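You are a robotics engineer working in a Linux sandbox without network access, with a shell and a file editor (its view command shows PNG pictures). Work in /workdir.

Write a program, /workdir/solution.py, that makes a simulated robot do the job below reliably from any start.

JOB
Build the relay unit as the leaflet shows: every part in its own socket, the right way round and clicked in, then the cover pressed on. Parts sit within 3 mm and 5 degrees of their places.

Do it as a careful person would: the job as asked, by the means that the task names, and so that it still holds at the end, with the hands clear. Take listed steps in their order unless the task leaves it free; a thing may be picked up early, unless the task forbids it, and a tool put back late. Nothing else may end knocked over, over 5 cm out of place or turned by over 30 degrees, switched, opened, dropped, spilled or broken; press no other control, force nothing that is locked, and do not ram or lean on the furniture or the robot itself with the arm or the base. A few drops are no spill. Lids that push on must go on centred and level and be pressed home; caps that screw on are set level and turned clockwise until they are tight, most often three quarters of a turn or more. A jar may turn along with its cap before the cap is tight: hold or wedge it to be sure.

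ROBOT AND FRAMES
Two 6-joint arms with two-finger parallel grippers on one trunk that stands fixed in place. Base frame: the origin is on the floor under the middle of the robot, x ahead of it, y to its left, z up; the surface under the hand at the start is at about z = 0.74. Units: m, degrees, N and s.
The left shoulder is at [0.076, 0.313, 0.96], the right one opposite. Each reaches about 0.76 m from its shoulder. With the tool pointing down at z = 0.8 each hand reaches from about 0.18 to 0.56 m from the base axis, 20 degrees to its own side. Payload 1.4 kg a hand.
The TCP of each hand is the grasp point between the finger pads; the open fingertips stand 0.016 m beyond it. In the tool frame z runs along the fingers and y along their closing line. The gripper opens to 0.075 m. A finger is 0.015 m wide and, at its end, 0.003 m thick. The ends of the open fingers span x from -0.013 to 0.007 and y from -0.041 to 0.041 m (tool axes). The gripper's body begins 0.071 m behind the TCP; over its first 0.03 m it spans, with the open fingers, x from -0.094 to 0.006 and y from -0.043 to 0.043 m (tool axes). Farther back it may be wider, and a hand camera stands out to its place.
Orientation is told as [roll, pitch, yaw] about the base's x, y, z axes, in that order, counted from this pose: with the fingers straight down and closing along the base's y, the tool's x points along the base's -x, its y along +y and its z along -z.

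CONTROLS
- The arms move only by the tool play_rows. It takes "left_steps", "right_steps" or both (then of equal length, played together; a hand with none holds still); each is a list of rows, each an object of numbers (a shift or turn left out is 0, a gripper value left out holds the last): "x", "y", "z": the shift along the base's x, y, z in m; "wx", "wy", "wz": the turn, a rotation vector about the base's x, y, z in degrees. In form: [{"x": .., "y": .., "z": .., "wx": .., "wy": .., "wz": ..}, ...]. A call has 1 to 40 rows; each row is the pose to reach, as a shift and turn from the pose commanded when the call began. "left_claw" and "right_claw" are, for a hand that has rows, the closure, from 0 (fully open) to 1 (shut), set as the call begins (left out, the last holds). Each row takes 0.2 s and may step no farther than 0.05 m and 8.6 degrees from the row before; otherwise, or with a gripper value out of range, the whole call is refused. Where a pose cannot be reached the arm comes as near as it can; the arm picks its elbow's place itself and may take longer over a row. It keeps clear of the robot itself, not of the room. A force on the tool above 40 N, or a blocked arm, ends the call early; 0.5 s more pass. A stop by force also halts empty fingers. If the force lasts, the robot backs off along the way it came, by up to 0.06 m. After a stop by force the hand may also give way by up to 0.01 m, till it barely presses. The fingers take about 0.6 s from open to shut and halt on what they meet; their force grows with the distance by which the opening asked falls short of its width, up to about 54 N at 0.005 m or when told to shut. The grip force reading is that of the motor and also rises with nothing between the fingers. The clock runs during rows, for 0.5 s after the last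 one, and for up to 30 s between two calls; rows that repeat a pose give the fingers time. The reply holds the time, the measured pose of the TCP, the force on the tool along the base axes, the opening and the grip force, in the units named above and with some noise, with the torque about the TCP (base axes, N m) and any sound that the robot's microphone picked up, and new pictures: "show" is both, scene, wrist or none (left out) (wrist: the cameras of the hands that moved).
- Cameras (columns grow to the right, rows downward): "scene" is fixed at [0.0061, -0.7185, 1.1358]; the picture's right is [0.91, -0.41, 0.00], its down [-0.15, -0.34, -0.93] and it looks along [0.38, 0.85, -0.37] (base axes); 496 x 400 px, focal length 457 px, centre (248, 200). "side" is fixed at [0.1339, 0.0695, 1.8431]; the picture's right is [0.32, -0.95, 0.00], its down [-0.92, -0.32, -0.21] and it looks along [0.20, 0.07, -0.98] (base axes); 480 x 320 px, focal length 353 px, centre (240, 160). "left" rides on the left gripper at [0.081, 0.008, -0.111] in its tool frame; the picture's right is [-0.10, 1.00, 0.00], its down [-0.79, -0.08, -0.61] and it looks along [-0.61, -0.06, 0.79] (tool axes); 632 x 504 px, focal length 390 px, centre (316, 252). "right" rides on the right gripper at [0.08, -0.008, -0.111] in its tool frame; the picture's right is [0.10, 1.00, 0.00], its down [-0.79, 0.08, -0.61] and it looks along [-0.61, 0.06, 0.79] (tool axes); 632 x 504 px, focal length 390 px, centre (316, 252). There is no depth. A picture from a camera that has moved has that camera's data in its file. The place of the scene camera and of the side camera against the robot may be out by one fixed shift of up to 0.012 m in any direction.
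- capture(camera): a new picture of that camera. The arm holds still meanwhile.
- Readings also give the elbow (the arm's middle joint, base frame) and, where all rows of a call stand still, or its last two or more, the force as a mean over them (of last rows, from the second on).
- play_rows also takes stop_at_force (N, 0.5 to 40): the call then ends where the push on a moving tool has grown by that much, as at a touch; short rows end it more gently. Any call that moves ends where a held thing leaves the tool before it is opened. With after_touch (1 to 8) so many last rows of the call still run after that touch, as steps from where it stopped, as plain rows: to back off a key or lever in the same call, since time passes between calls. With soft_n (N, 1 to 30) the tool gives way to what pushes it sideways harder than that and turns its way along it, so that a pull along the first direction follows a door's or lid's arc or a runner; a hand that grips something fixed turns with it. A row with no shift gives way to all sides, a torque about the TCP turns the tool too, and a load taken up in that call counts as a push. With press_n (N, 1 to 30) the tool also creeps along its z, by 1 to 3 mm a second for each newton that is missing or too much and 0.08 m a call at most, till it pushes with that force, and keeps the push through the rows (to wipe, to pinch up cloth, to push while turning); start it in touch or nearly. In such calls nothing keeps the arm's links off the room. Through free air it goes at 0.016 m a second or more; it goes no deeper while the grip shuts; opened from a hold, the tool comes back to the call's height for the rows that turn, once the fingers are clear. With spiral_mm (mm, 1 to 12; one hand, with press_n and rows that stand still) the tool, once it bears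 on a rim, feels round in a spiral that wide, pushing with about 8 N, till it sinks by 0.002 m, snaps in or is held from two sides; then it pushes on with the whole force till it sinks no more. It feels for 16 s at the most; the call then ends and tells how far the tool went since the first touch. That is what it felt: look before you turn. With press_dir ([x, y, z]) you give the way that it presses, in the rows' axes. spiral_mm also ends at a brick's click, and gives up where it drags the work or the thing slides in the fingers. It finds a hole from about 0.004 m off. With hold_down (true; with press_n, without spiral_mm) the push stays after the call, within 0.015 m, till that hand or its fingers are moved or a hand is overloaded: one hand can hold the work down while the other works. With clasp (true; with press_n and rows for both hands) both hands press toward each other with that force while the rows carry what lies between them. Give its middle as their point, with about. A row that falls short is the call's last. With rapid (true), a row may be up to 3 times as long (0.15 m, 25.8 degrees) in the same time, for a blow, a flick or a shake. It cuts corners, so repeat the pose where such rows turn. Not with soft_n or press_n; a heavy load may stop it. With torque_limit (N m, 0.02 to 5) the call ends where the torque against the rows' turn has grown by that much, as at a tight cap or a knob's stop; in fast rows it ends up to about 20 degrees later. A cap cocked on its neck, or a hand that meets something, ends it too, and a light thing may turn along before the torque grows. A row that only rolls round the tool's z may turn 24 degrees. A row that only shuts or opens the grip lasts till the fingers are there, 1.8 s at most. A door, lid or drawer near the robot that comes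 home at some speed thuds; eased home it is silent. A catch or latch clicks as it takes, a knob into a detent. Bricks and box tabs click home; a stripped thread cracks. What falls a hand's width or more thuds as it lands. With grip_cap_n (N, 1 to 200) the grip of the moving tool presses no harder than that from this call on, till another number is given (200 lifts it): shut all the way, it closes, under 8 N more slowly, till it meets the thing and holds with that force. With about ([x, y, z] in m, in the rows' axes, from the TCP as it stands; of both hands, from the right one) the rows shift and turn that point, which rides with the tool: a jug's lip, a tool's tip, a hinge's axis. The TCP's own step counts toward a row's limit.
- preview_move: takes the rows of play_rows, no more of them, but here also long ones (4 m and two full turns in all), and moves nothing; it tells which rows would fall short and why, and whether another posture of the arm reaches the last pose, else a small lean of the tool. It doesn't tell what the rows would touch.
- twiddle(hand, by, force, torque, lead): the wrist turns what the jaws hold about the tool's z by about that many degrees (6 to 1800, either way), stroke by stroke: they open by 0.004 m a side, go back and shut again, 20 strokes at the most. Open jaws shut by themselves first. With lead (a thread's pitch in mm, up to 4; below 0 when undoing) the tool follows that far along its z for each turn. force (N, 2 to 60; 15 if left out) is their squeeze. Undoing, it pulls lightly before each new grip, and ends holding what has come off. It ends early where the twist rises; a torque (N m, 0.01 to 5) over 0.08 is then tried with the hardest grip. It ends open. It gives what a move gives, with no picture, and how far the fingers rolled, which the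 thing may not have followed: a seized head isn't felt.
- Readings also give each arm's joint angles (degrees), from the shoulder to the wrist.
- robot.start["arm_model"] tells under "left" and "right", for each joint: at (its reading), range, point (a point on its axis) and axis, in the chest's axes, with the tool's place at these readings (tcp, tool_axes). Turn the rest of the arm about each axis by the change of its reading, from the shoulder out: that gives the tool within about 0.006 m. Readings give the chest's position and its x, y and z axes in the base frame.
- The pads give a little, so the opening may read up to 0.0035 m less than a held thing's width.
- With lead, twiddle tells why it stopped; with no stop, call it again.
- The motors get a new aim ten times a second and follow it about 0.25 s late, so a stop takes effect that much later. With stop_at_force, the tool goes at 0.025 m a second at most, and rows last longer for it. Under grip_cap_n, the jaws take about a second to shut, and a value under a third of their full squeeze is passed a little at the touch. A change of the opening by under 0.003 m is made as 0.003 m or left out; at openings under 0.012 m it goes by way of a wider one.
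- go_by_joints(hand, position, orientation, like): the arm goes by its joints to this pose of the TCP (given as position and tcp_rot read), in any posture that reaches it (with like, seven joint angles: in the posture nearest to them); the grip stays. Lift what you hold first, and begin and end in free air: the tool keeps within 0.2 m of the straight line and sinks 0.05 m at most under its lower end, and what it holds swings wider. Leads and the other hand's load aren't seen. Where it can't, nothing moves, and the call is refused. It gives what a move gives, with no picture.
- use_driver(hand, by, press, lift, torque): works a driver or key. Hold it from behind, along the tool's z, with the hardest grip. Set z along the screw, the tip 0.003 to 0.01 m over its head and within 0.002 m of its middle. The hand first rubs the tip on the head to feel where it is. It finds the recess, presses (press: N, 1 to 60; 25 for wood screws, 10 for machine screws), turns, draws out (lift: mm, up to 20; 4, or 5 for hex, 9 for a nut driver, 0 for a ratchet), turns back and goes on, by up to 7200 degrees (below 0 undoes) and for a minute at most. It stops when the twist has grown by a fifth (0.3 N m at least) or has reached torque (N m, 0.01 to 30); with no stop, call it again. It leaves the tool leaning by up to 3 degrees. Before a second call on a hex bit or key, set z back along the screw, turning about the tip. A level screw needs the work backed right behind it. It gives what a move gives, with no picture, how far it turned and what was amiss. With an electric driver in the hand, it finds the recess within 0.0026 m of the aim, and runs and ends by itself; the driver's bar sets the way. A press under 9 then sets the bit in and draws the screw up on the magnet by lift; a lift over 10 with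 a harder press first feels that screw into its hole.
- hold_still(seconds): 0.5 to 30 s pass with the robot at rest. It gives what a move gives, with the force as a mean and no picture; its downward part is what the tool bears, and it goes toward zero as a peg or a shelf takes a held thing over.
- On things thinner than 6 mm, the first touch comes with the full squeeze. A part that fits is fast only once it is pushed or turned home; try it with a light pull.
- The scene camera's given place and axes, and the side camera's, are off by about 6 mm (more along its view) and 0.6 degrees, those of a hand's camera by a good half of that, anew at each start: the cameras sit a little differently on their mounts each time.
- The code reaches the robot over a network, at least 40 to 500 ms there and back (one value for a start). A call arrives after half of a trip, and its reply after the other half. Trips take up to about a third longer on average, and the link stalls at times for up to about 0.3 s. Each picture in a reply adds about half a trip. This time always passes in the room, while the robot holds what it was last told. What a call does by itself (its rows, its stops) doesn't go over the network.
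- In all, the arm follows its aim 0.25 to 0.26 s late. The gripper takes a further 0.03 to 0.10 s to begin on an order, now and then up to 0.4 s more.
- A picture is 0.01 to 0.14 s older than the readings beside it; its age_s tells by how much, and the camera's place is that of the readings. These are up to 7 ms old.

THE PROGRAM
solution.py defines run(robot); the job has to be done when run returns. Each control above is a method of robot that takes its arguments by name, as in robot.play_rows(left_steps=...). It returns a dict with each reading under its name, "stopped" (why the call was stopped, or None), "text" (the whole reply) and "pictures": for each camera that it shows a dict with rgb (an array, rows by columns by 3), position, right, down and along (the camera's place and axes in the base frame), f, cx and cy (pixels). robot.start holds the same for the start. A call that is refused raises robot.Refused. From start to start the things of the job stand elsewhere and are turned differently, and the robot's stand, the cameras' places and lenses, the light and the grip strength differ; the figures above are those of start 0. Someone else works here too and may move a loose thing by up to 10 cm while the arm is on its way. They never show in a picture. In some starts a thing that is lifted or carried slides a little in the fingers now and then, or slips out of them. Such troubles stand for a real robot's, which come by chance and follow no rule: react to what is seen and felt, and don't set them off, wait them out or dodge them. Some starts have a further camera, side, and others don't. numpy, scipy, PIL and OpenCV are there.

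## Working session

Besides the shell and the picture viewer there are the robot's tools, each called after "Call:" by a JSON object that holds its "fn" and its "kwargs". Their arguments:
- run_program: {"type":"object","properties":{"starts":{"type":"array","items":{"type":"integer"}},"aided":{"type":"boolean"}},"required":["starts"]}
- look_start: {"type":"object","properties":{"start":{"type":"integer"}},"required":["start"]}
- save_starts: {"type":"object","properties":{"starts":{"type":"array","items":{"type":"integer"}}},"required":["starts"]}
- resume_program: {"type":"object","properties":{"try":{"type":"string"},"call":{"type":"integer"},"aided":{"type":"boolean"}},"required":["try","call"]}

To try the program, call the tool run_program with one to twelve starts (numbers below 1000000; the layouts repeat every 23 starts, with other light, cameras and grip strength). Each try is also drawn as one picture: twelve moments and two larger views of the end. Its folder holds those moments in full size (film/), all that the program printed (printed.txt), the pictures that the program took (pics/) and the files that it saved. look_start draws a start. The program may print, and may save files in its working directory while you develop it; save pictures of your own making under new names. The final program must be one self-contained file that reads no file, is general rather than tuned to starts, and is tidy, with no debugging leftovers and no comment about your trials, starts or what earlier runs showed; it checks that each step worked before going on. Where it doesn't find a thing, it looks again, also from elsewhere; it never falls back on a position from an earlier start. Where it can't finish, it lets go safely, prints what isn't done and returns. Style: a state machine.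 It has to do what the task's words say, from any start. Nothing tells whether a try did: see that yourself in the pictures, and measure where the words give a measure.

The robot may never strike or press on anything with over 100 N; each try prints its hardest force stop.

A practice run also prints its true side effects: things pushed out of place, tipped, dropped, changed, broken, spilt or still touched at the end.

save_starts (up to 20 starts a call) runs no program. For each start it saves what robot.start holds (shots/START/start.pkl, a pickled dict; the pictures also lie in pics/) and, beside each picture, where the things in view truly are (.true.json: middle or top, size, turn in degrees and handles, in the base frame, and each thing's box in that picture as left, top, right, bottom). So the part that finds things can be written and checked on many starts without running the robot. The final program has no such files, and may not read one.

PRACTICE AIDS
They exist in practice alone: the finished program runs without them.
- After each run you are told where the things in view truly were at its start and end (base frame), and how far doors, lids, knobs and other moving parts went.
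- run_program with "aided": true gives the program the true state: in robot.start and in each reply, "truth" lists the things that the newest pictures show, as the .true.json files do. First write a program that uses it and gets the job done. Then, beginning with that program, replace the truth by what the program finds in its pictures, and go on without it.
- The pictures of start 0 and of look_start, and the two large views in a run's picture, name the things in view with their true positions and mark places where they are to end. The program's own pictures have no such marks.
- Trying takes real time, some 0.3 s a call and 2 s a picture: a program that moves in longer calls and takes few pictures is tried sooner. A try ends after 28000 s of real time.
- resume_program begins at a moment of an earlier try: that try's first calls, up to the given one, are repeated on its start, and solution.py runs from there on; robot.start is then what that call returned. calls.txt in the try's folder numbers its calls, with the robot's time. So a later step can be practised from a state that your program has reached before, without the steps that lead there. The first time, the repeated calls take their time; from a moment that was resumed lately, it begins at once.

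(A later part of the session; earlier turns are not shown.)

```bash
cd /workdir; cat src/f_bench.py src/g_parts.py
```

```text
from e_arm import *

# ----------------------------------------------------------------------------- finding the large things

MAT = np.array([160.0, 185.0, 205.0])


def mosaic(views, height=TABLE + 8, cell=3.0):
    """The bench as a camera far above it would see it, pieced together from views."""
    size = (round(1440 / cell), round(720 / cell))
    above = shift(500, 50, height + 10000) @ spin(2, -90) @ spin(0, 180)
    camera = {"rgb": np.zeros(size[::-1] + (3,), np.uint8), "f": 10000 / cell, "cx": size[0] / 2, "cy": size[1] / 2}
    points = View(camera, above).ground(np.stack(np.meshgrid(*map(np.arange, size)), -1), height)
    total, weights = np.tile(MAT * 1e-4, size[::-1] + (1,)), np.full(size[::-1], 1e-4)
    for view in views:
        local = carry(inverse(view.pose), points)
        x, y = np.moveaxis(view.flatten(local), -1, 0)
        distance = np.linalg.norm(local, axis=2)
        weight = ((view.pose[2, 3] - height) / distance) ** 6 * (local[..., 2] > 50)
        weight *= cv2.remap(view.free(), x.astype(np.float32), y.astype(np.float32), cv2.INTER_NEAREST)
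        colours = sample(view.smooth, x, y)
        bluish = (weight > 0.02) & (colours[..., 2] > 1.08 * colours[..., 0]) & (colours[..., 1] > 100)
        if bluish.sum() > 200:
            total += colours * (MAT / np.median(colours[bluish], 0) * weight[..., None])
            weights += weight
    camera["rgb"] = np.clip(total / weights[..., None], 0, 255).astype(np.uint8)
    plan = View(camera, above)
    plan.covered = weights > 0.002
    return plan


def greenness(rgb):
    return np.clip(rgb[..., 1] - np.maximum(rgb[..., 0], rgb[..., 2]), 0, 25)


def search_mosaic(plan, shape, near, radius, headings, tone=np.asarray):
    """The level pose, within radius of near, at which a shape looks most like the mosaic, and how much it does."""
    best = (-1.0, shift(*near))
    for angle in headings:
        pose = shift(near[0], near[1], near[2]) @ spin(2, angle)
        sketch = Sketch(plan, shape, pose, 1, False)
        if sketch.window is None:
            continue
        template = tone(sketch.drawn[..., :3] + (1 - sketch.drawn[..., 3:] / 255) * MAT.astype(np.float32))
        left, top, right, bottom = sketch.window
        play = round(radius / 10000 * plan.focal)
        padded = cv2.copyMakeBorder(tone(plan.smooth), *[play] * 4, cv2.BORDER_REPLICATE)
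        scores = cv2.matchTemplate(padded[top:bottom + 2 * play, left:right + 2 * play], template, cv2.TM_CCOEFF_NORMED)
        _, score, _, spot = cv2.minMaxLoc(scores)
        if score > best[0]:
            pose[:3, 3] = plan.ground(plan.project(pose[:3, 3]) + spot - play, near[2])
            best = (score, pose)
    return best[::-1]


def share_seen(view, shape, pose):
    """Share of a shape's corners that lie in the free part of a picture."""
    x, y = view.project(carry(pose, shape.points)).astype(int).T
    inside = (x >= 0) & (x < view.size[0]) & (y >= 0) & (y < view.size[1])
    return view.free()[y[inside], x[inside]].sum() / len(x)


def fit_widely(shape, pose, view, mm, degrees, good, tries=12):
    """Fit from several starts round a pose, until one is good."""
    best, chance = None, np.random.default_rng(0)
    for number in range(tries):
        step = chance.normal(size=6) * np.r_[mm, mm, mm / 2, degrees, degrees, degrees] * STEP_UNITS * (number > 0)
        start = best.pose if number % 3 == 2 else pose
        fit = fit_pose(shape, nudge(start, step), [view], (24, 12, 6, 3, 2), pose, stiffness(4 * mm, 4 * degrees), blind=2)
        if best is None or fit.quality > best.quality:
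            best = fit
        if best.quality > good:
            break
    return best


def largest_patch(mask, opening=3):
    """Columns and rows of the largest connected part of a mask."""
    mask = cv2.morphologyEx(mask.astype(np.uint8), cv2.MORPH_OPEN, np.ones((opening, opening)))
    count, labels, stats, _ = cv2.connectedComponentsWithStats(mask)
    if count < 2:
        return np.zeros((0, 2))
    return np.argwhere(labels == 1 + stats[1:, cv2.CC_STAT_AREA].argmax())[:, ::-1]


def find_leaflet(plan, nest):
    """Pose of the middle of the leaflet's foot, with y pointing away from the robot, or None."""
    red, _, blue = np.moveaxis(plan.smooth, -1, 0)
    x, y = np.moveaxis(plan.ground(np.stack(np.meshgrid(*map(np.arange, plan.size)), -1), TABLE)[..., :2], -1, 0)
    ahead = (x > nest[0, 3] + 110) & (x < nest[0, 3] + 290) & (np.abs(y - nest[1, 3]) < 380)
    columns, rows = largest_patch(ahead & (red > 170) & (blue - red < 22)).astype(int).T
    if len(set(columns)) < 80:
        return None
    edge = np.array([(x[row, column], y[row, column]) for column in set(columns) for row in [rows[columns == column].max()]])
    lines = [(np.sum(np.abs((edge - point) @ (math.cos(a), math.sin(a))) < 4), a, *point)
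             for a in np.radians(np.arange(-20, 21)) for point in edge[::5]]
    _, angle, *point = max(lines)
    pose = shift(*point, TABLE) @ spin(2, math.degrees(angle) - 90)
    along, off, _ = carry(inverse(pose), np.c_[edge, edge[:, 0]]).T
    foot = along[np.abs(off) < 6]
    return pose @ shift((foot.min() + foot.max()) / 2, np.median(off[np.abs(off) < 6]))


def strip_pairs(views, others, count=4):
    """Poses of the cover at which the views show two thin dark lines where its grip strips would be."""
    cell = 2.0
    plan = mosaic(views, TABLE + 40, cell)
    lines = cv2.morphologyEx(np.log(plan.smooth.mean(2) + 20), cv2.MORPH_BLACKHAT, np.ones((7, 7)))
    things = [(shape, inverse(plan.pose) @ pose) for shape, pose in others]
    taken = cv2.dilate((plan.draw(things, (0, 0, *plan.size), 1) >= 0).astype(np.uint8), np.ones((9, 9)))
    lines = np.minimum(lines, 0.2) * (taken == 0) * plan.covered
    lines, found = np.pad(lines.astype(np.float32), 40), []
    for angle in range(0, 180, 3):
        pose = shift(500, 50, TABLE) @ spin(2, angle)
        sums = []
        for y in (-22.6, 22.6):
            ends = plan.project(carry(pose, [(-50, y, 40), (50, y, 40)])) - plan.project(carry(pose, (0, 0, 40)))
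            sums.append(np.mean([lines[40 + row:row - 40, 40 + column:column - 40]
                                 for column, row in np.round(np.linspace(*ends, 17)).astype(int)], 0))
        _, score, _, spot = cv2.minMaxLoc(cv2.blur(np.minimum(*sums), (2, 2)))
        found.append((score, shift(*plan.ground(spot, TABLE + 40)[:2], TABLE) @ spin(2, angle)))
    poses = []
    for _, pose in sorted(found, key=lambda pair: -pair[0]):
        if len(poses) < count and all(apart(pose, other)[0] > 20 for other in poses):
            poses.append(pose)
    return poses


def strips_shown(view, pose):
    """How well a view shows the cover's strips: best whole, near and from the side."""
    x, y, z = carry(inverse(pose), view.pose[:3, 3]) - (0, 0, 40)
    return share_seen(view, COVER.shape, pose) ** 4 * min(abs(y) - 20, z) / (x * x + y * y + z * z)
from f_bench import *

# ----------------------------------------------------------------------------- recognising the small parts

# For paints without a colour: least and most brightness, play in tint (fixed and by brightness), weight.
NEUTRAL = {"black": (0, 78, 14, 0.0, 0.6), "white": (115, 300, 4, 0.11, 0.5), "metal": (50, 300, 4, 0.2, 0.3),
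           "fin": (70, 300, 4, 0.16, 0.4), "shade": (0, 170, 6, 0.16, 0.4)}


def soft(x):
    return 0.5 + 0.5 * np.tanh(x / 2)


def grey_and_tint(rgb):
    """Brightness and the two components of colour."""
    red, green, blue = np.moveaxis(np.asarray(rgb, np.float32), -1, 0)
    return (red + green + blue) / 3, (2 * red - green - blue) * 0.408, (green - blue) * 0.707


def likeness(rgb, paint):
    """How much colours look like a paint in some light, from 0 to 1."""
    grey, u, v = grey_and_tint(rgb)
    if paint in NEUTRAL:
        low, high, play, share, _ = NEUTRAL[paint]
        tint = (u * u + v * v) / (play + share * grey) ** 2
        return soft((grey - low + 20) / 10) * soft((high - grey) / 10) * np.exp(-0.5 * tint)
    level, a, b = grey_and_tint(PAINT[paint])
    size = math.hypot(a, b)
    along, across = (u * a + v * b) / size, (v * a - u * b) / size
    if paint == "orange":
        across = across - np.clip(across, 0, 0.55 * soft((grey - 150) / 8) * np.abs(along))
    return np.exp(-0.5 * (across / (4 + 0.17 * np.abs(along))) ** 2) * soft((along - 8 - 0.3 * grey * size / level) / 4)


def expected_paints(view, things, window):
    """Number in PAINT of the paint that known things show at each pixel: -1 for none, -2 behind a blocker."""
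    back, names = inverse(view.pose), list(PAINT)
    table = [names.index(paint) for shape, _ in things for paint in shape.paints]
    table += [-2] * sum(len(shape.paints) for shape, _ in view.blockers) + [-1]
    return np.array(table)[view.draw([(shape, back @ pose) for shape, pose in things] + view.blockers, window, 1)]


def widen(mask, by):
    return cv2.dilate(mask.astype(np.uint8), np.ones((2 * by + 1, 2 * by + 1), np.uint8)) > 0


class Evidence:
    """For each pixel round a spot of a view: how much more it looks like a paint than like the known things there."""

    def __init__(self, view, middle, radius, things):
        distance = np.linalg.norm(middle - view.pose[:3, 3])
        self.view = view = view.shrunk(max(1, round(view.focal * radius / distance / 30)))
        self.area = (view.focal / max(carry(inverse(view.pose), middle)[2], 30.0)) ** 2
        self.spot, reach = view.project(middle), 1.7 * radius * math.sqrt(self.area) + 3
        low, high = np.clip([self.spot - reach, self.spot + reach], 0, view.size).astype(int)
        self.window, self.maps = (*low, *high), {}
        self.valid = (high - low > reach).all()
        if not self.valid:
            return
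        self.rgb = view.smooth[low[1]:high[1], low[0]:high[0]] / view.gain.astype(np.float32)
        paints = expected_paints(view, things, self.window)
        self.free = ~widen(paints == -2, 1)
        rows, columns = np.indices(paints.shape)
        outside = np.hypot(columns + low[0] - self.spot[0], rows + low[1] - self.spot[1]) > 0.62 * reach
        self.usual = np.zeros(paints.shape, np.float32)
        self.shown = (self.free & ~outside).sum() / (math.pi * (0.62 * reach) ** 2)
        self.odd = ((paints == -1) & outside & (self.rgb[..., 2] < 1.1 * self.rgb[..., 0])).sum() / outside.sum()
        for paint in np.unique(paints[self.free]):
            own = (paints == paint) & self.free
            samples, near = self.rgb[own & outside], widen(own, 2)
            if len(samples) < 5:
                samples = np.array([MAT if paint < 0 else list(PAINT.values())[paint]], np.float32)
            self.usual[near] = np.maximum(self.usual[near], self.alike(self.rgb[near], samples[::len(samples) // 24 + 1] + 1))

    @staticmethod
    def alike(colours, samples):
        """How well colours pass for the samples, in the same light or in a shadow."""
        dots, powers = colours @ samples.T, (samples ** 2).sum(1)
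        scale = np.clip(dots / powers, 0.6, 1.08)
        gaps = (colours ** 2).sum(1, keepdims=True) - 2 * scale * dots + scale ** 2 * powers
        return np.minimum(1, 3 * (np.exp(-0.5 * gaps / 6 ** 2) * np.minimum(scale, 1) ** 3).mean(1))

    def of(self, paint):
        if paint not in self.maps:
            weight = NEUTRAL[paint][-1] if paint in NEUTRAL else 0.6
            self.maps[paint] = (np.log((weight * likeness(self.rgb, paint) + 0.03) / (self.usual + 0.03)) - 0.4) * self.free
        return self.maps[paint]

    def layers(self, shape, pose, fine):
        """The shape's paints, and for each the share of every pixel that it covers."""
        paints = list(dict.fromkeys(shape.paints))
        faces = self.view.draw([(shape, inverse(self.view.pose) @ pose)], self.window, fine)
        table = np.eye(len(paints) + 1, len(paints), dtype=np.float32)[[paints.index(p) for p in shape.paints] + [-1]]
        return paints, cv2.resize(table[faces], self.free.shape[::-1], interpolation=cv2.INTER_AREA)

    def score(self, shape, pose):
        """Evidence for a shape at a pose, in square mm."""
        paints, layers = self.layers(shape, pose, 2)
        return sum((self.of(paint) * layers[..., i]).sum() for i, paint in enumerate(paints)) / self.area

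    def slide(self, shape, pose):
        """The best score over level shifts of a shape, and the pose that has it."""
        paints, layers = self.layers(shape, pose, 1)
        left, top, width, height = cv2.boundingRect((layers.sum(2) > 0).astype(np.uint8))
        if width == 0:
            return -1e9, pose
        field = np.dstack([self.of(paint) for paint in paints]).astype(np.float32)
        scores = cv2.matchTemplate(field, layers[top:top + height, left:left + width], cv2.TM_CCORR)
        _, score, _, spot = cv2.minMaxLoc(scores)
        middle = carry(pose, shape.middle)
        moved = self.view.ground(self.view.project(middle) + spot - (left, top), middle[2])
        return score / self.area, shift(*moved - middle) @ pose


def distinct(tried, count, degrees):
    """The best few of some (score, pose) pairs that differ in their turn."""
    kept = []
    for score, pose in sorted(tried, key=lambda pair: -pair[0]):
        if len(kept) < count and all(apart(pose, other)[1] > degrees for _, other in kept):
            kept.append((score, pose))
    return kept


def lying_poses(kind, evidence, floor, closely):
    """The likeliest ways in which a part lies at the evidence's spot; closely, it may also lean on something."""
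    shape = kind.shape

    def attempt(rot):
        middle = evidence.view.ground(evidence.spot, floor - ((shape.points - shape.middle) @ rot[2]).min())
        return evidence.slide(shape, frame(rot, middle - rot @ shape.middle))

    def climb(best, axes, degrees):
        steps = [spin(axis, sign * degrees)[:3, :3] for axis in axes for sign in (-1, 1)]
        return max([best] + [attempt(step @ best[1][:3, :3]) for step in steps], key=lambda pair: pair[0])

    turns = [(spin(2, yaw) @ face)[:3, :3] for number, face in enumerate(RESTING[:6 if len(kind.twins) == 1 else 4])
             for yaw in range(0, 360 // (len(kind.twins) if number < 2 else 1), 20)]
    flat = [climb(pair, [2], 7) for pair in distinct(map(attempt, turns), 12 if closely else 3, 25)]
    if not closely:
        return [pose for _, pose in flat]
    leaning = [max([attempt(pose[:3, :3] @ spin(axis, angle)[:3, :3]) for axis in range(3) if abs(pose[2, axis]) < 0.5
                    for angle in (-35, -18, 18, 35)], key=lambda pair: pair[0]) for _, pose in flat]
    leaning = [climb(climb(pair, range(3), 9), range(3), 5) for pair in distinct(leaning, 4, 20)]
    return [pose for _, pose in distinct(flat, 6, 20) + distinct(leaning, 3, 20)]


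def about_middle(kind, pose, mm, degrees):
    """Covariance of a pose whose middle and turn are known to these deviations along and about the base's axes."""
    level = step_map(shift(*-carry(pose, kind.shape.middle)) @ pose)
    return level @ np.linalg.inv(stiffness(mm, degrees)) @ level.T


class Guess:
    """One way of explaining a part: its kind, its pose with covariance, and its evidence from the views so far."""

    def __init__(self, kind, pose, doubt):
        self.kind, self.pose, self.doubt = kind, pose, doubt
        self.score, self.latest, self.quality = 0.0, 0.0, 0.0

    def same(self, other):
        return self.kind is other.kind and any(apart(self.pose @ twin, other.pose)[1] < 15 for twin in self.kind.twins)

    def follow(self, view, evidence, error, slide):
        """Take in a view whose camera is known to error mm."""
        shape = self.kind.shape
        doubt = self.doubt + about_middle(self.kind, self.pose, error, 0.4 * error)
        starts = [self.pose, evidence.slide(shape, self.pose)[1]] if slide else [self.pose]
        starts = starts[:1] if apart(starts[0], starts[-1])[0] < 1.5 else starts
        fits = [fit_pose(shape, start, [view], (6, 3, 2), self.pose, np.linalg.inv(doubt)) for start in starts]
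        scores = [evidence.score(shape, fit.pose) + EDGE_WORTH * self.kind.radius * (fit.quality - 0.7) for fit in fits]
        fit = fits[int(np.argmax(scores))]
        self.pose, self.quality, self.latest = fit.pose, fit.quality, max(scores)
        self.score += self.latest
        self.doubt = np.linalg.inv(np.linalg.inv(doubt) + fit.info / 4)
        return self


EDGE_WORTH = 60.0
```

```bash
cd /workdir; cat src/h_scene.py src/i_reach.py
```

```text
from g_parts import *

# ----------------------------------------------------------------------------- what is where


class Thing:
    def __init__(self, kind, pose):
        self.kind, self.pose = kind, pose
        self.seated = self.in_hand = False

    @property
    def middle(self):
        return carry(self.pose, self.kind.shape.middle)

    def solids(self):
        return [solid.at(self.pose) for solid in self.kind.solids]


class Part(Thing):
    """A small part, with all the guesses that may still explain it."""

    def __init__(self, guesses):
        super().__init__(None, None)
        self.settle(guesses)

    def settle(self, guesses):
        self.guesses = []
        for guess in sorted(guesses, key=lambda guess: -guess.score):
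            if all(not guess.same(other) for other in self.guesses):
                self.guesses.append(guess)
        best = self.guesses[0]
        self.guesses = [guess for guess in self.guesses[:6] if guess.score > best.score - 900]
        self.kind, self.pose = best.kind, best.pose
        self.lead = min([best.score - guess.score for guess in self.guesses[1:]], default=900)
        self.plausible = best.quality > 0.6 and best.latest > 0


def balance(view):
    """Set a view's colour gain from the mat in it; tell whether it showed enough of the mat."""
    colours = view.smooth[::4, ::4][view.free()[::4, ::4] > 0]
    red, green, blue = colours.T
    colours = colours[(blue > 1.08 * red) & (blue < 1.7 * red) & (green > 100)]
    if len(colours) > 1500:
        gain = np.median(colours, 0) / MAT
        view.gain = gain / math.sqrt(gain.mean())
    return len(colours) > 1500


class Scene:
    """The fixtures on the bench and the loose things, as far as they are known."""

    TRAYS = ((LEFT_TRAY, 70, 283), (RIGHT_TRAY, 65, -278))

    def __init__(self):
        self.calibration = Calibration()
        self.fixtures, self.things, self.mat = {}, [], None

    def everything(self, but=()):
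        return [thing for thing in [*self.fixtures.values(), *self.things] if thing not in but]

    def shapes(self, but=()):
        return [(thing.kind.shape, thing.pose) for thing in self.everything(but)]

    def solids(self, but=()):
        return [solid for thing in self.everything(but) for solid in thing.solids()]

    def floor(self, point):
        """Height of what a part would lie on at a point."""
        heights = np.arange(TABLE + 60, TABLE, -0.5)
        line = np.c_[np.tile(point[:2], (len(heights), 1)), heights]
        solids = self.solids([thing for thing in self.things if thing.kind.small])
        inside = np.min([solid.distance(line) for solid in solids], 0) <= 0
        return heights[inside][0] if inside.any() else TABLE

    def place_views(self, views):
        for view in views:
            view.tool = self.calibration.true_pose(view.hand, view.joints)
            view.pose = view.tool @ inverse(view.mount)

    def recalibrate(self, views):
        self.calibration.solve()
        self.place_views(views)
        for name, pose in self.calibration.marks.items():
            self.fixtures[name].pose = pose

    def sight(self, view, name, mm, tries):
        """Find a fixture in a view, if enough of it is there, and note it for the calibration."""
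        fixture = self.fixtures[name]
        shape, pose = fixture.kind.shape, fixture.pose
        if self.calibration.has_seen(name, view) or share_seen(view, shape, pose) < 0.55:
            return
        fit = fit_widely(shape, pose, view, mm, mm / 4, 0.8, tries)
        if fit.quality > (0.77 if fixture.kind is NEST else 0.7) and fit.count > 100:
            self.calibration.sight(name, view, fit)

    def add_fixture(self, kind, pose):
        self.calibration.add_mark(kind.name, pose)
        self.fixtures[kind.name] = Thing(kind, self.calibration.marks[kind.name])

    def find_nest(self, views, hand):
        """Find the nest in one hand's views and get a first calibration of that arm from it."""
        own, known = [view for view in views if view.hand == hand], self.fixtures.get("nest")
        near, radius = (known.pose[:3, 3], 70) if known else ((480, 40, TABLE), 200)
        hints = [(*search_mosaic(mosaic([view]), NEST.shape, near, radius, range(-106, -73, 4)), view) for view in own]
        for pose, _, view in sorted(hints, key=lambda hint: -hint[1])[:8]:
            fit = fit_widely(NEST.shape, pose, view, 8, 2, 0.8, 8)
            if fit.quality > 0.77 and share_seen(view, NEST.shape, fit.pose) > 0.5:
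                if not known:
                    self.add_fixture(NEST, fit.pose)
                self.calibration.sight("nest", view, fit)
                self.recalibrate(views)
                for other in own:
                    self.sight(other, "nest", 4, 3)
                    self.recalibrate(views)
                return True
        return False

    def find_fixtures(self, views):
        """Find the trays, the board's rest, the leaflet and the mat's outline, and calibrate on them."""
        nest, plan = self.fixtures["nest"].pose, mosaic(views)
        for kind, x, y in self.TRAYS:
            pose, score = search_mosaic(plan, kind.shape, (nest[0, 3] + x, nest[1, 3] + y, TABLE), 80, range(-120, -59, 3))
            if score > 0.45:
                self.add_fixture(kind, pose)
        for view in views:
            for name in self.calibration.marks:
                self.sight(view, name, 3, 2)
            self.recalibrate(views)
        self.find_rest(views)
        plan = mosaic(views, TABLE)
        leaflet = find_leaflet(plan, nest)
        if leaflet is None:
            leaflet = shift(nest[0, 3] + 185, nest[1, 3], TABLE) @ spin(2, -90)
        self.fixtures["leaflet"] = Thing(LEAFLET, leaflet)
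        grey, u, v = grey_and_tint(plan.smooth)
        level, a, b = grey_and_tint(MAT)
        matte = (np.hypot(u / grey - a / level, v / grey - b / level) < 0.07) & (grey > 0.7 * level) & plan.covered
        self.mat = cv2.convexHull(plan.ground(largest_patch(matte, 5), TABLE)[:, :2].astype(np.float32))

    def find_rest(self, views):
        near = carry(shift(*self.fixtures["nest"].pose[:2, 3]), (-129, 277, TABLE))
        pose, score = search_mosaic(mosaic(views), REST.shape, near, 80, range(-120, -59, 3))
        if score > 0.35:
            self.fixtures["rest"] = Thing(REST, pose)

    def replace(self, kind, pose):
        """Note where the only thing of a kind now is (None: unknown)."""
        self.things = [thing for thing in self.things if thing.kind is not kind]
        if pose is not None:
            self.things.append(Thing(kind, pose))
            return self.things[-1]

    def find_board(self, views):
        plan = mosaic(views, TABLE + 16)
        patch = largest_patch(cv2.blur(greenness(plan.smooth), (11, 11)) > 6, 15)
        if len(patch) > 500:
            near = plan.ground(patch.mean(0), TABLE + 16)
            pose, _ = search_mosaic(plan, BOARD.shape, near, 50, range(0, 360, 5), greenness)
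            for view in sorted(views, key=lambda view: -share_seen(view, BOARD.shape, pose))[:4]:
                for way in (pose, pose @ spin(2, 180)):
                    fit = fit_widely(BOARD.shape, way, view, 6, 4, 0.8, 5)
                    if fit.quality > 0.75:
                        return self.replace(BOARD, fit.pose)
        return self.replace(BOARD, None)

    def find_cover(self, views):
        """Look for two thin dark lines side by side."""
        others = self.shapes([thing for thing in self.things if thing.kind is COVER])
        best = Fit(None, None, 0.72, [])
        for pose in strip_pairs(views, others):
            for view in sorted(views, key=lambda view: -strips_shown(view, pose))[:2]:
                fit = fit_pose(COVER.shape, pose, [view], (10, 5, 3, 2), pose, stiffness((8, 4, 1.5), (0.5, 0.5, 4)), blind=2)
                if fit.quality > best.quality and fit.count > 40:
                    best = fit
            if best.quality > 0.8:
                break
        return self.replace(COVER, best.pose)

    def on_mat(self, point):
        """How far inside the mat's outline a point lies."""
        return cv2.pointPolygonTest(self.mat, (float(point[0]), float(point[1])), True)

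    def blobs(self, view, but=()):
        """Patches of a part's colour that no known thing explains, as (area, colour, point on the bench)."""
        small = view.shrunk(2)
        paints = expected_paints(small, self.shapes(but), (0, 0, *small.size))
        rgb, names = small.smooth / small.gain, list(PAINT)
        hidden = widen((paints == -2) | (paints == names.index("paper")), 3)
        masks = {}
        for colour in ("orange", "blue", "red", "yellow", "green"):
            similar = np.nonzero(likeness(list(PAINT.values()), colour) > 0.02)[0]
            masks[colour] = (likeness(rgb, colour) > 0.55) & ~widen(np.isin(paints, similar), 3) & ~hidden
        grey = cv2.cvtColor(view.smooth, cv2.COLOR_RGB2GRAY)
        ripple = cv2.resize(np.abs(grey - cv2.GaussianBlur(grey, (0, 0), 1.5)), paints.shape[::-1], interpolation=cv2.INTER_AREA)
        hidden |= widen(np.isin(paints, [names.index("frame"), names.index("finger")]), 2)
        plain = ~widen(np.any(list(masks.values()), 0) | hidden, 2) & ~widen(cv2.Laplacian(paints.astype(np.float32), -1) != 0, 1)
        masks["fin"] = cv2.blur(((ripple > 3) & plain & (likeness(rgb, "metal") > 0.3)).astype(np.float32), (7, 7)) > 0.5
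        found = []
        for colour, mask in masks.items():
            _, _, stats, centres = cv2.connectedComponentsWithStats(cv2.morphologyEx(mask.astype(np.uint8), cv2.MORPH_CLOSE, None))
            for (*_, pixels), centre in zip(stats[1:], centres[1:]):
                point = small.ground(centre, TABLE + 10)
                distance = np.linalg.norm(point - view.pose[:3, 3])
                area = pixels * (carry(inverse(view.pose), point)[2] / small.focal) ** 2
                if 35 < area < 2500 and pixels > 8 and distance < 650 and self.on_mat(point) > (5 if colour == "fin" else -15):
                    found.append((area, colour, point))
        return found

    def evidence(self, view, middle, radius, but):
        return Evidence(view, middle, radius, self.shapes(but))

    def identify(self, view, colour, point, closely):
        """The guesses that explain a patch of colour, the best first."""
        kinds = [kind for kind in SMALL_KINDS if kind.colour == colour or (kind.colour, colour) == ("orange", "yellow")]
        pixel = view.project(point)
        floor = self.floor(view.ground(pixel, self.floor(point) + 8))
        evidence = self.evidence(view, view.ground(pixel, floor + 8), max(kind.radius for kind in kinds), ())
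        if not evidence.valid or evidence.shown < 0.9 or (colour == "fin" and evidence.odd > 0.15):
            return []
        guesses = []
        for kind in kinds:
            for pose in lying_poses(kind, evidence, floor, closely):
                guess = Guess(kind, pose, about_middle(kind, pose, (8, 8, 3), (8, 8, 15)))
                guesses.append(guess.follow(view, evidence, 0.1, False))
        return guesses

    def find_parts(self, view, centre, radius, closely):
        """Add the parts that a view shows round a point and that aren't known yet."""
        tried = []
        while True:
            blobs = [(area, colour, point) for area, colour, point in self.blobs(view)
                     if np.linalg.norm((point - centre)[:2]) < radius
                     and all(colour != old or np.linalg.norm(point - place) > 10 for old, place in tried)]
            if not blobs:
                return
            _, colour, point = max(blobs, key=lambda blob: blob[0] * (0.05 if blob[1] == "fin" else 1))
            tried.append((colour, point))
            guesses = self.identify(view, colour, point, closely)
            if guesses:
                part = Part(guesses)
                if part.plausible and all(np.linalg.norm(part.middle - other.middle) > 9 for other in self.things):
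                    self.things.append(part)

    def review(self, part, view):
        """Weigh a part's guesses by one more view; tell whether the view shows it."""
        evidence = self.evidence(view, part.middle, part.kind.radius, [part])
        if not evidence.valid:
            return False
        part.settle([guess.follow(view, evidence, 1.5, True) for guess in part.guesses])
        return part.plausible

    def in_sight(self, thing, view):
        """Whether no other known thing stands between a camera and a thing."""
        line = thing.middle + unit(view.pose[:3, 3] - thing.middle) * np.linspace(6, 120, 40)[:, None]
        return clearance(line[None], 0.0, self.solids([thing]), 5.0)[0] > 1.5

    def refresh(self, view):
        """Forget the loose parts that a view ought to show and doesn't, and add those that are new."""
        for thing in [thing for thing in self.things if thing.kind.small and not thing.seated and not thing.in_hand]:
            if np.linalg.norm(thing.middle - view.pose[:3, 3]) < 330 and self.in_sight(thing, view):
                evidence = self.evidence(view, thing.middle, thing.kind.radius, [thing])
                if evidence.valid and evidence.shown > 0.9:
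                    score, pose = evidence.slide(thing.kind.shape, thing.pose)
                    if score < 0 or apart(pose, thing.pose)[0] > 6:
                        trace("gone", view, thing.kind.shape, thing.pose, score)  # dev
                        self.things.remove(thing)
        self.find_parts(view, view.pose[:3, 3], 300, False)

    def rest(self, thing):
        """Lay a part flat on what is under it, if it nearly lies so."""
        down = min((face[2, :3] for face in (RESTING[i] for i in thing.kind.stands)), key=lambda up: -up @ thing.pose[2, :3])
        up, middle = thing.pose[:3, :3] @ down, thing.middle
        if up[2] > math.cos(math.radians(6)):
            thing.pose = shift(*middle) @ frame(turn(np.cross(up, UP))) @ shift(*-middle) @ thing.pose
from h_scene import *

# ----------------------------------------------------------------------------- room to move

FURNITURE = [box(3000, 3000, TABLE - 200, TABLE), box(308, 860, 860, 895, 4), box(90, 90, 895, 1000, 60, 300),
             box(90, 90, 895, 1000, 60, -300)]
BODY = [box(104, 116, -93, -59, -42), box(64, 64, -190, -93, -44), box(50, 56, -143, -93, 88), box(90, 26, -136, -112, 25)]
# Balls that stand for the limbs: number of the link, place in it, radius.
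LIMBS = ([(1, (0, 0, z), 48) for z in (140, 200, 264)] + [(2, (-55, 0, z), 42) for z in (50, 110, 170)]
         + [(3, (0, 0, 0), 45), (4, (0, 0, 0), 42), (6, (-42, 0, -85), 70), (6, (88, 0, -118), 38)])
LIMB_RADII = np.array([radius for _, _, radius in LIMBS], float)


def gripper_cloud():
    """Points on the gripper, the play that each needs, and the side of the finger that carries it (0: none)."""
    rows = []
    for z in (16, 13, 9.5, 5.5, 1, -4, -10, -17, -25, -35, -47):
        front, back, inner, outer = (np.interp(-z, -FINGER[:, 0], column) for column in FINGER.T[1:])
        for x in np.linspace(back, front, min(6, math.ceil((front - back) / 4) + 1)):
            rows += [(x, side * y, z, 0.03 * (16 - z), side) for side in (-1, 1) for y in (inner, outer)]
    rows += [(*point, 3, 0) for solid in BODY for point in solid.skin(45)]
    rows = np.array(rows, np.float32)
    return rows[:, :3], rows[:, 3], rows[:, 4]


CLOUD, CLOUD_PLAY, CLOUD_SIDE = gripper_cloud()


def carry_all(poses, points):
    """carry for an array of poses."""
    poses = poses.astype(np.float32)
    return points.astype(np.float32) @ poses[:, :3, :3].transpose(0, 2, 1) + poses[:, None, :3, 3]


def inverses(poses):
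    out = np.tile(np.eye(4), (len(poses), 1, 1))
    out[:, :3, :3] = poses[:, :3, :3].transpose(0, 2, 1)
    out[:, :3, 3:] = -out[:, :3, :3] @ poses[:, :3, 3:]
    return out


def moved(poses, offsets):
    out = poses.copy()
    out[..., :3, 3] += offsets
    return out


def gripper_points(poses, openings):
    spread = np.multiply.outer(np.broadcast_to(openings, len(poses)) / 2, CLOUD_SIDE).astype(np.float32)
    return carry_all(poses, CLOUD) + spread[..., None] * poses[:, None, :3, 1].astype(np.float32)


def gripper_distance(points, openings):
    """A lower bound of the distance from the gripper, for sets of points in its frame."""
    x, y, z = np.ascontiguousarray(np.moveaxis(points, -1, 0))
    y, depth = np.abs(y), 16 - z
    across = y - np.reshape(openings, (-1, 1)).astype(np.float32) / 2
    back, outer = np.minimum(-4.3 - 0.84 * depth, 36.3 - 1.65 * depth), np.maximum(1.3 + 0.17 * depth, 0.37 * depth - 4.3)
    least = functools.reduce(np.maximum, (-depth, depth - 78, x - 8, (back - x) * 0.76, -across, across - outer))
    for solid in BODY:
        (left, _, low), (right, side, high) = solid.low.tolist(), solid.high.tolist()
        least = np.minimum(least, functools.reduce(np.maximum, (left - x, x - right, y - side, low - z, z - high)))
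    return least


def limb_points(hand, joints):
    chain = links(hand, joints)
    return np.stack([chain[link][..., :3, :] @ (*place, 1) for link, place, _ in LIMBS], -2)


def strain(joints):
    """Cost of postures: none in the middle of the joints' ranges, infinite at their ends and with a straight elbow."""
    margins = np.minimum(joints - LOW_LIMIT, HIGH_LIMIT - joints)
    margins[..., 2] = np.minimum(margins[..., 2], (joints[..., 2] - 26) * 0.55)
    margins[..., 4] = (margins[..., 4] - 6) * 0.6
    cost = (np.maximum(20 - margins, 0) ** 2).sum(-1) / 100
    return np.where(margins.min(-1) > 3, cost, np.inf)


def tight(room, least):
    """Cost of having little room."""
    return np.where(room >= least, (1.3 * least / np.maximum(room, least)) ** 2, np.inf)


class Arm:
    """One arm: its readings, the pose that it aims at, its camera's mount and what it holds."""

    def __init__(self, name, calibration):
        self.name, self.calibration = name, calibration
        self.reading = self.aim = self.nominal_mount = self.mount = None
        self.opening, self.force, self.gain = OPEN, np.zeros(3), np.ones(3)
        self.held = self.grasp = None

    @property
    def tool(self):
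        return self.calibration.true_pose(self.name, joints_for(self.name, self.reading))

    @property
    def home(self):
        return shift(280, SIDE[self.name] * 430, TABLE + 210) @ spin(2, SIDE[self.name] * 30) @ spin(1, 180)

    def joints(self, poses):
        return joints_for(self.name, inverse(self.calibration.foot_error(self.name)) @ poses)

    def poses(self, joints):
        return self.calibration.foot_error(self.name) @ links(self.name, joints)[-1]

    def strain(self, poses):
        return strain(self.joints(poses) - self.calibration.errors[self.name][:6])

    def room(self, poses, openings, solids, far=15.0):
        """How far the gripper and the limbs stay from solids at each pose."""
        limbs = limb_points(self.name, self.joints(poses))[:, :-2]
        return np.minimum(clearance(gripper_points(poses, openings), CLOUD_PLAY, solids, far),
                          clearance(limbs, LIMB_RADII[:-2], solids, far))

    def load_room(self, poses, solids, far=15.0):
        """The same for the thing that is held."""
        if self.held is None:
            return np.full(len(poses), far)
        return clearance(carry_all(poses @ inverse(self.grasp.pose), self.held.kind.skin), 0.0, solids, far)

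    def room_to(self, other, poses):
        """How far it stays from the other arm."""
        points = gripper_points(inverse(other.tool) @ poses, self.opening)
        grippers = (gripper_distance(points, other.opening) - CLOUD_PLAY).min(1)
        return np.minimum(grippers, limb_room(self, poses, other, other.tool[None]))

    def courses(self, start, goal):
        """Ways by the joints from one pose to another, raised more and more, as functions of the share done."""
        first, last = self.joints(start), self.joints(goal)

        def course(lift, back, shares):
            poses = self.poses(first + shares[:, None] * (last - first))
            inward = unit((shoulder(self.name) - poses[:, :3, 3]) * (1, 1, 0))
            rise = lift * np.sin(math.pi / 2 * np.minimum(1, 4 * np.minimum(shares, 1 - shares)))
            return moved(poses, rise[:, None] * (UP + back * inward))

        return [functools.partial(course, 0, 0)] + [
            functools.partial(course, lift, back) for lift in (30, 70, 120) for back in (0, 0.5, 1.2)]

    def way(self, start, goal, solids, other, wanted):
        """Poses along a way to a goal that keeps the wanted room, except near its ends; or None."""
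        shares = np.linspace(0, 1, 61)
        for course in self.courses(start, goal):
            poses = course(shares)
            room = np.min([self.room(poses, self.opening, solids, 30), self.load_room(poses, solids, 30),
                           self.room_to(other, poses)], 0)
            gone, left = (np.linalg.norm(poses[:, :3, 3] - pose[:3, 3], axis=1) for pose in (start, goal))
            ends = np.minimum(room[[0, -1]], wanted) - 1.5
            needed = np.minimum(wanted, np.minimum(ends[0] + gone * wanted / 150, ends[1] + left * wanted / 150))
            joints = self.joints(poses)
            if (room >= needed).all() and ((joints > LOW_LIMIT - 2) & (joints < HIGH_LIMIT + 2)).all():
                steps = np.array([apart(a, b) for a, b in zip(poses, poses[1:])]) / (34, 6.5)
                effort = np.r_[0, np.cumsum(np.maximum(steps.max(1), np.abs(np.diff(joints, axis=0)).max(1) / 9) + 1e-6)]
                marks = np.linspace(0, effort[-1], math.ceil(effort[-1]) + 1)[1:]
                return list(course(np.interp(marks, effort, shares)))
        return None

    def viewpoints(self, point, distance, solids, earlier):
        """Tool poses from which the camera sees a point beyond the fingers, and their costs.

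        Views from the earlier camera places cost more.
        """
        x, y, _ = point - shoulder(self.name)
        grid = np.array(list(itertools.product(range(-60, 61, 20), range(-30, 41, 10), range(-90, 91, 30), (1, 1.25, 1.6))))
        turns = spins(2, grid[:, 0]) @ spins(1, 180 - grid[:, 1]) @ spins(2, grid[:, 0] + grid[:, 2])
        turns = spin(2, math.degrees(math.atan2(y, x))) @ turns
        camera = inverse(self.mount)
        ray = camera[:3, :3] @ unit((0, -0.31, 1))
        sight = turns[:, :3, :3] @ ray
        eyes = point - sight * distance * grid[:, 3:]
        poses = moved(turns, eyes - turns[:, :3, :3] @ camera[:3, 3])
        costs = self.strain(poses) + 5 * (grid[:, 3] - 1) + 12 * (sight[:, 2] + 0.88) ** 2 + (grid[:, 2] / 150) ** 2
        for eye in earlier:
            costs += 5 * np.exp(-(np.linalg.norm(sight - unit(point - eye), axis=1) / 0.45) ** 2)
        good = np.argsort(costs)[:min(200, np.isfinite(costs).sum())]
        lines = point - sight[good, None] * np.linspace(12, 150, 30)[:, None]
        blocked = clearance(lines, 0.0, [solid for solid in solids if solid.distance(point[None])[0] > 3], 8.0) < 2
        return poses[good], costs[good] + 4 * blocked + tight(self.room(poses[good], self.opening, solids, 30), 14)


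def limb_room(arm, poses, other, other_poses):
    """How far the limbs of two arms stay from each other and from the other gripper."""
    own, theirs = limb_points(arm.name, arm.joints(poses)), limb_points(other.name, other.joints(other_poses))
    gaps = np.linalg.norm(own[:, :, None] - theirs[:, None], axis=3) - LIMB_RADII - LIMB_RADII[:, None]
    gaps[:, -2:, -2:] = np.inf
    return gaps.min((1, 2))
```

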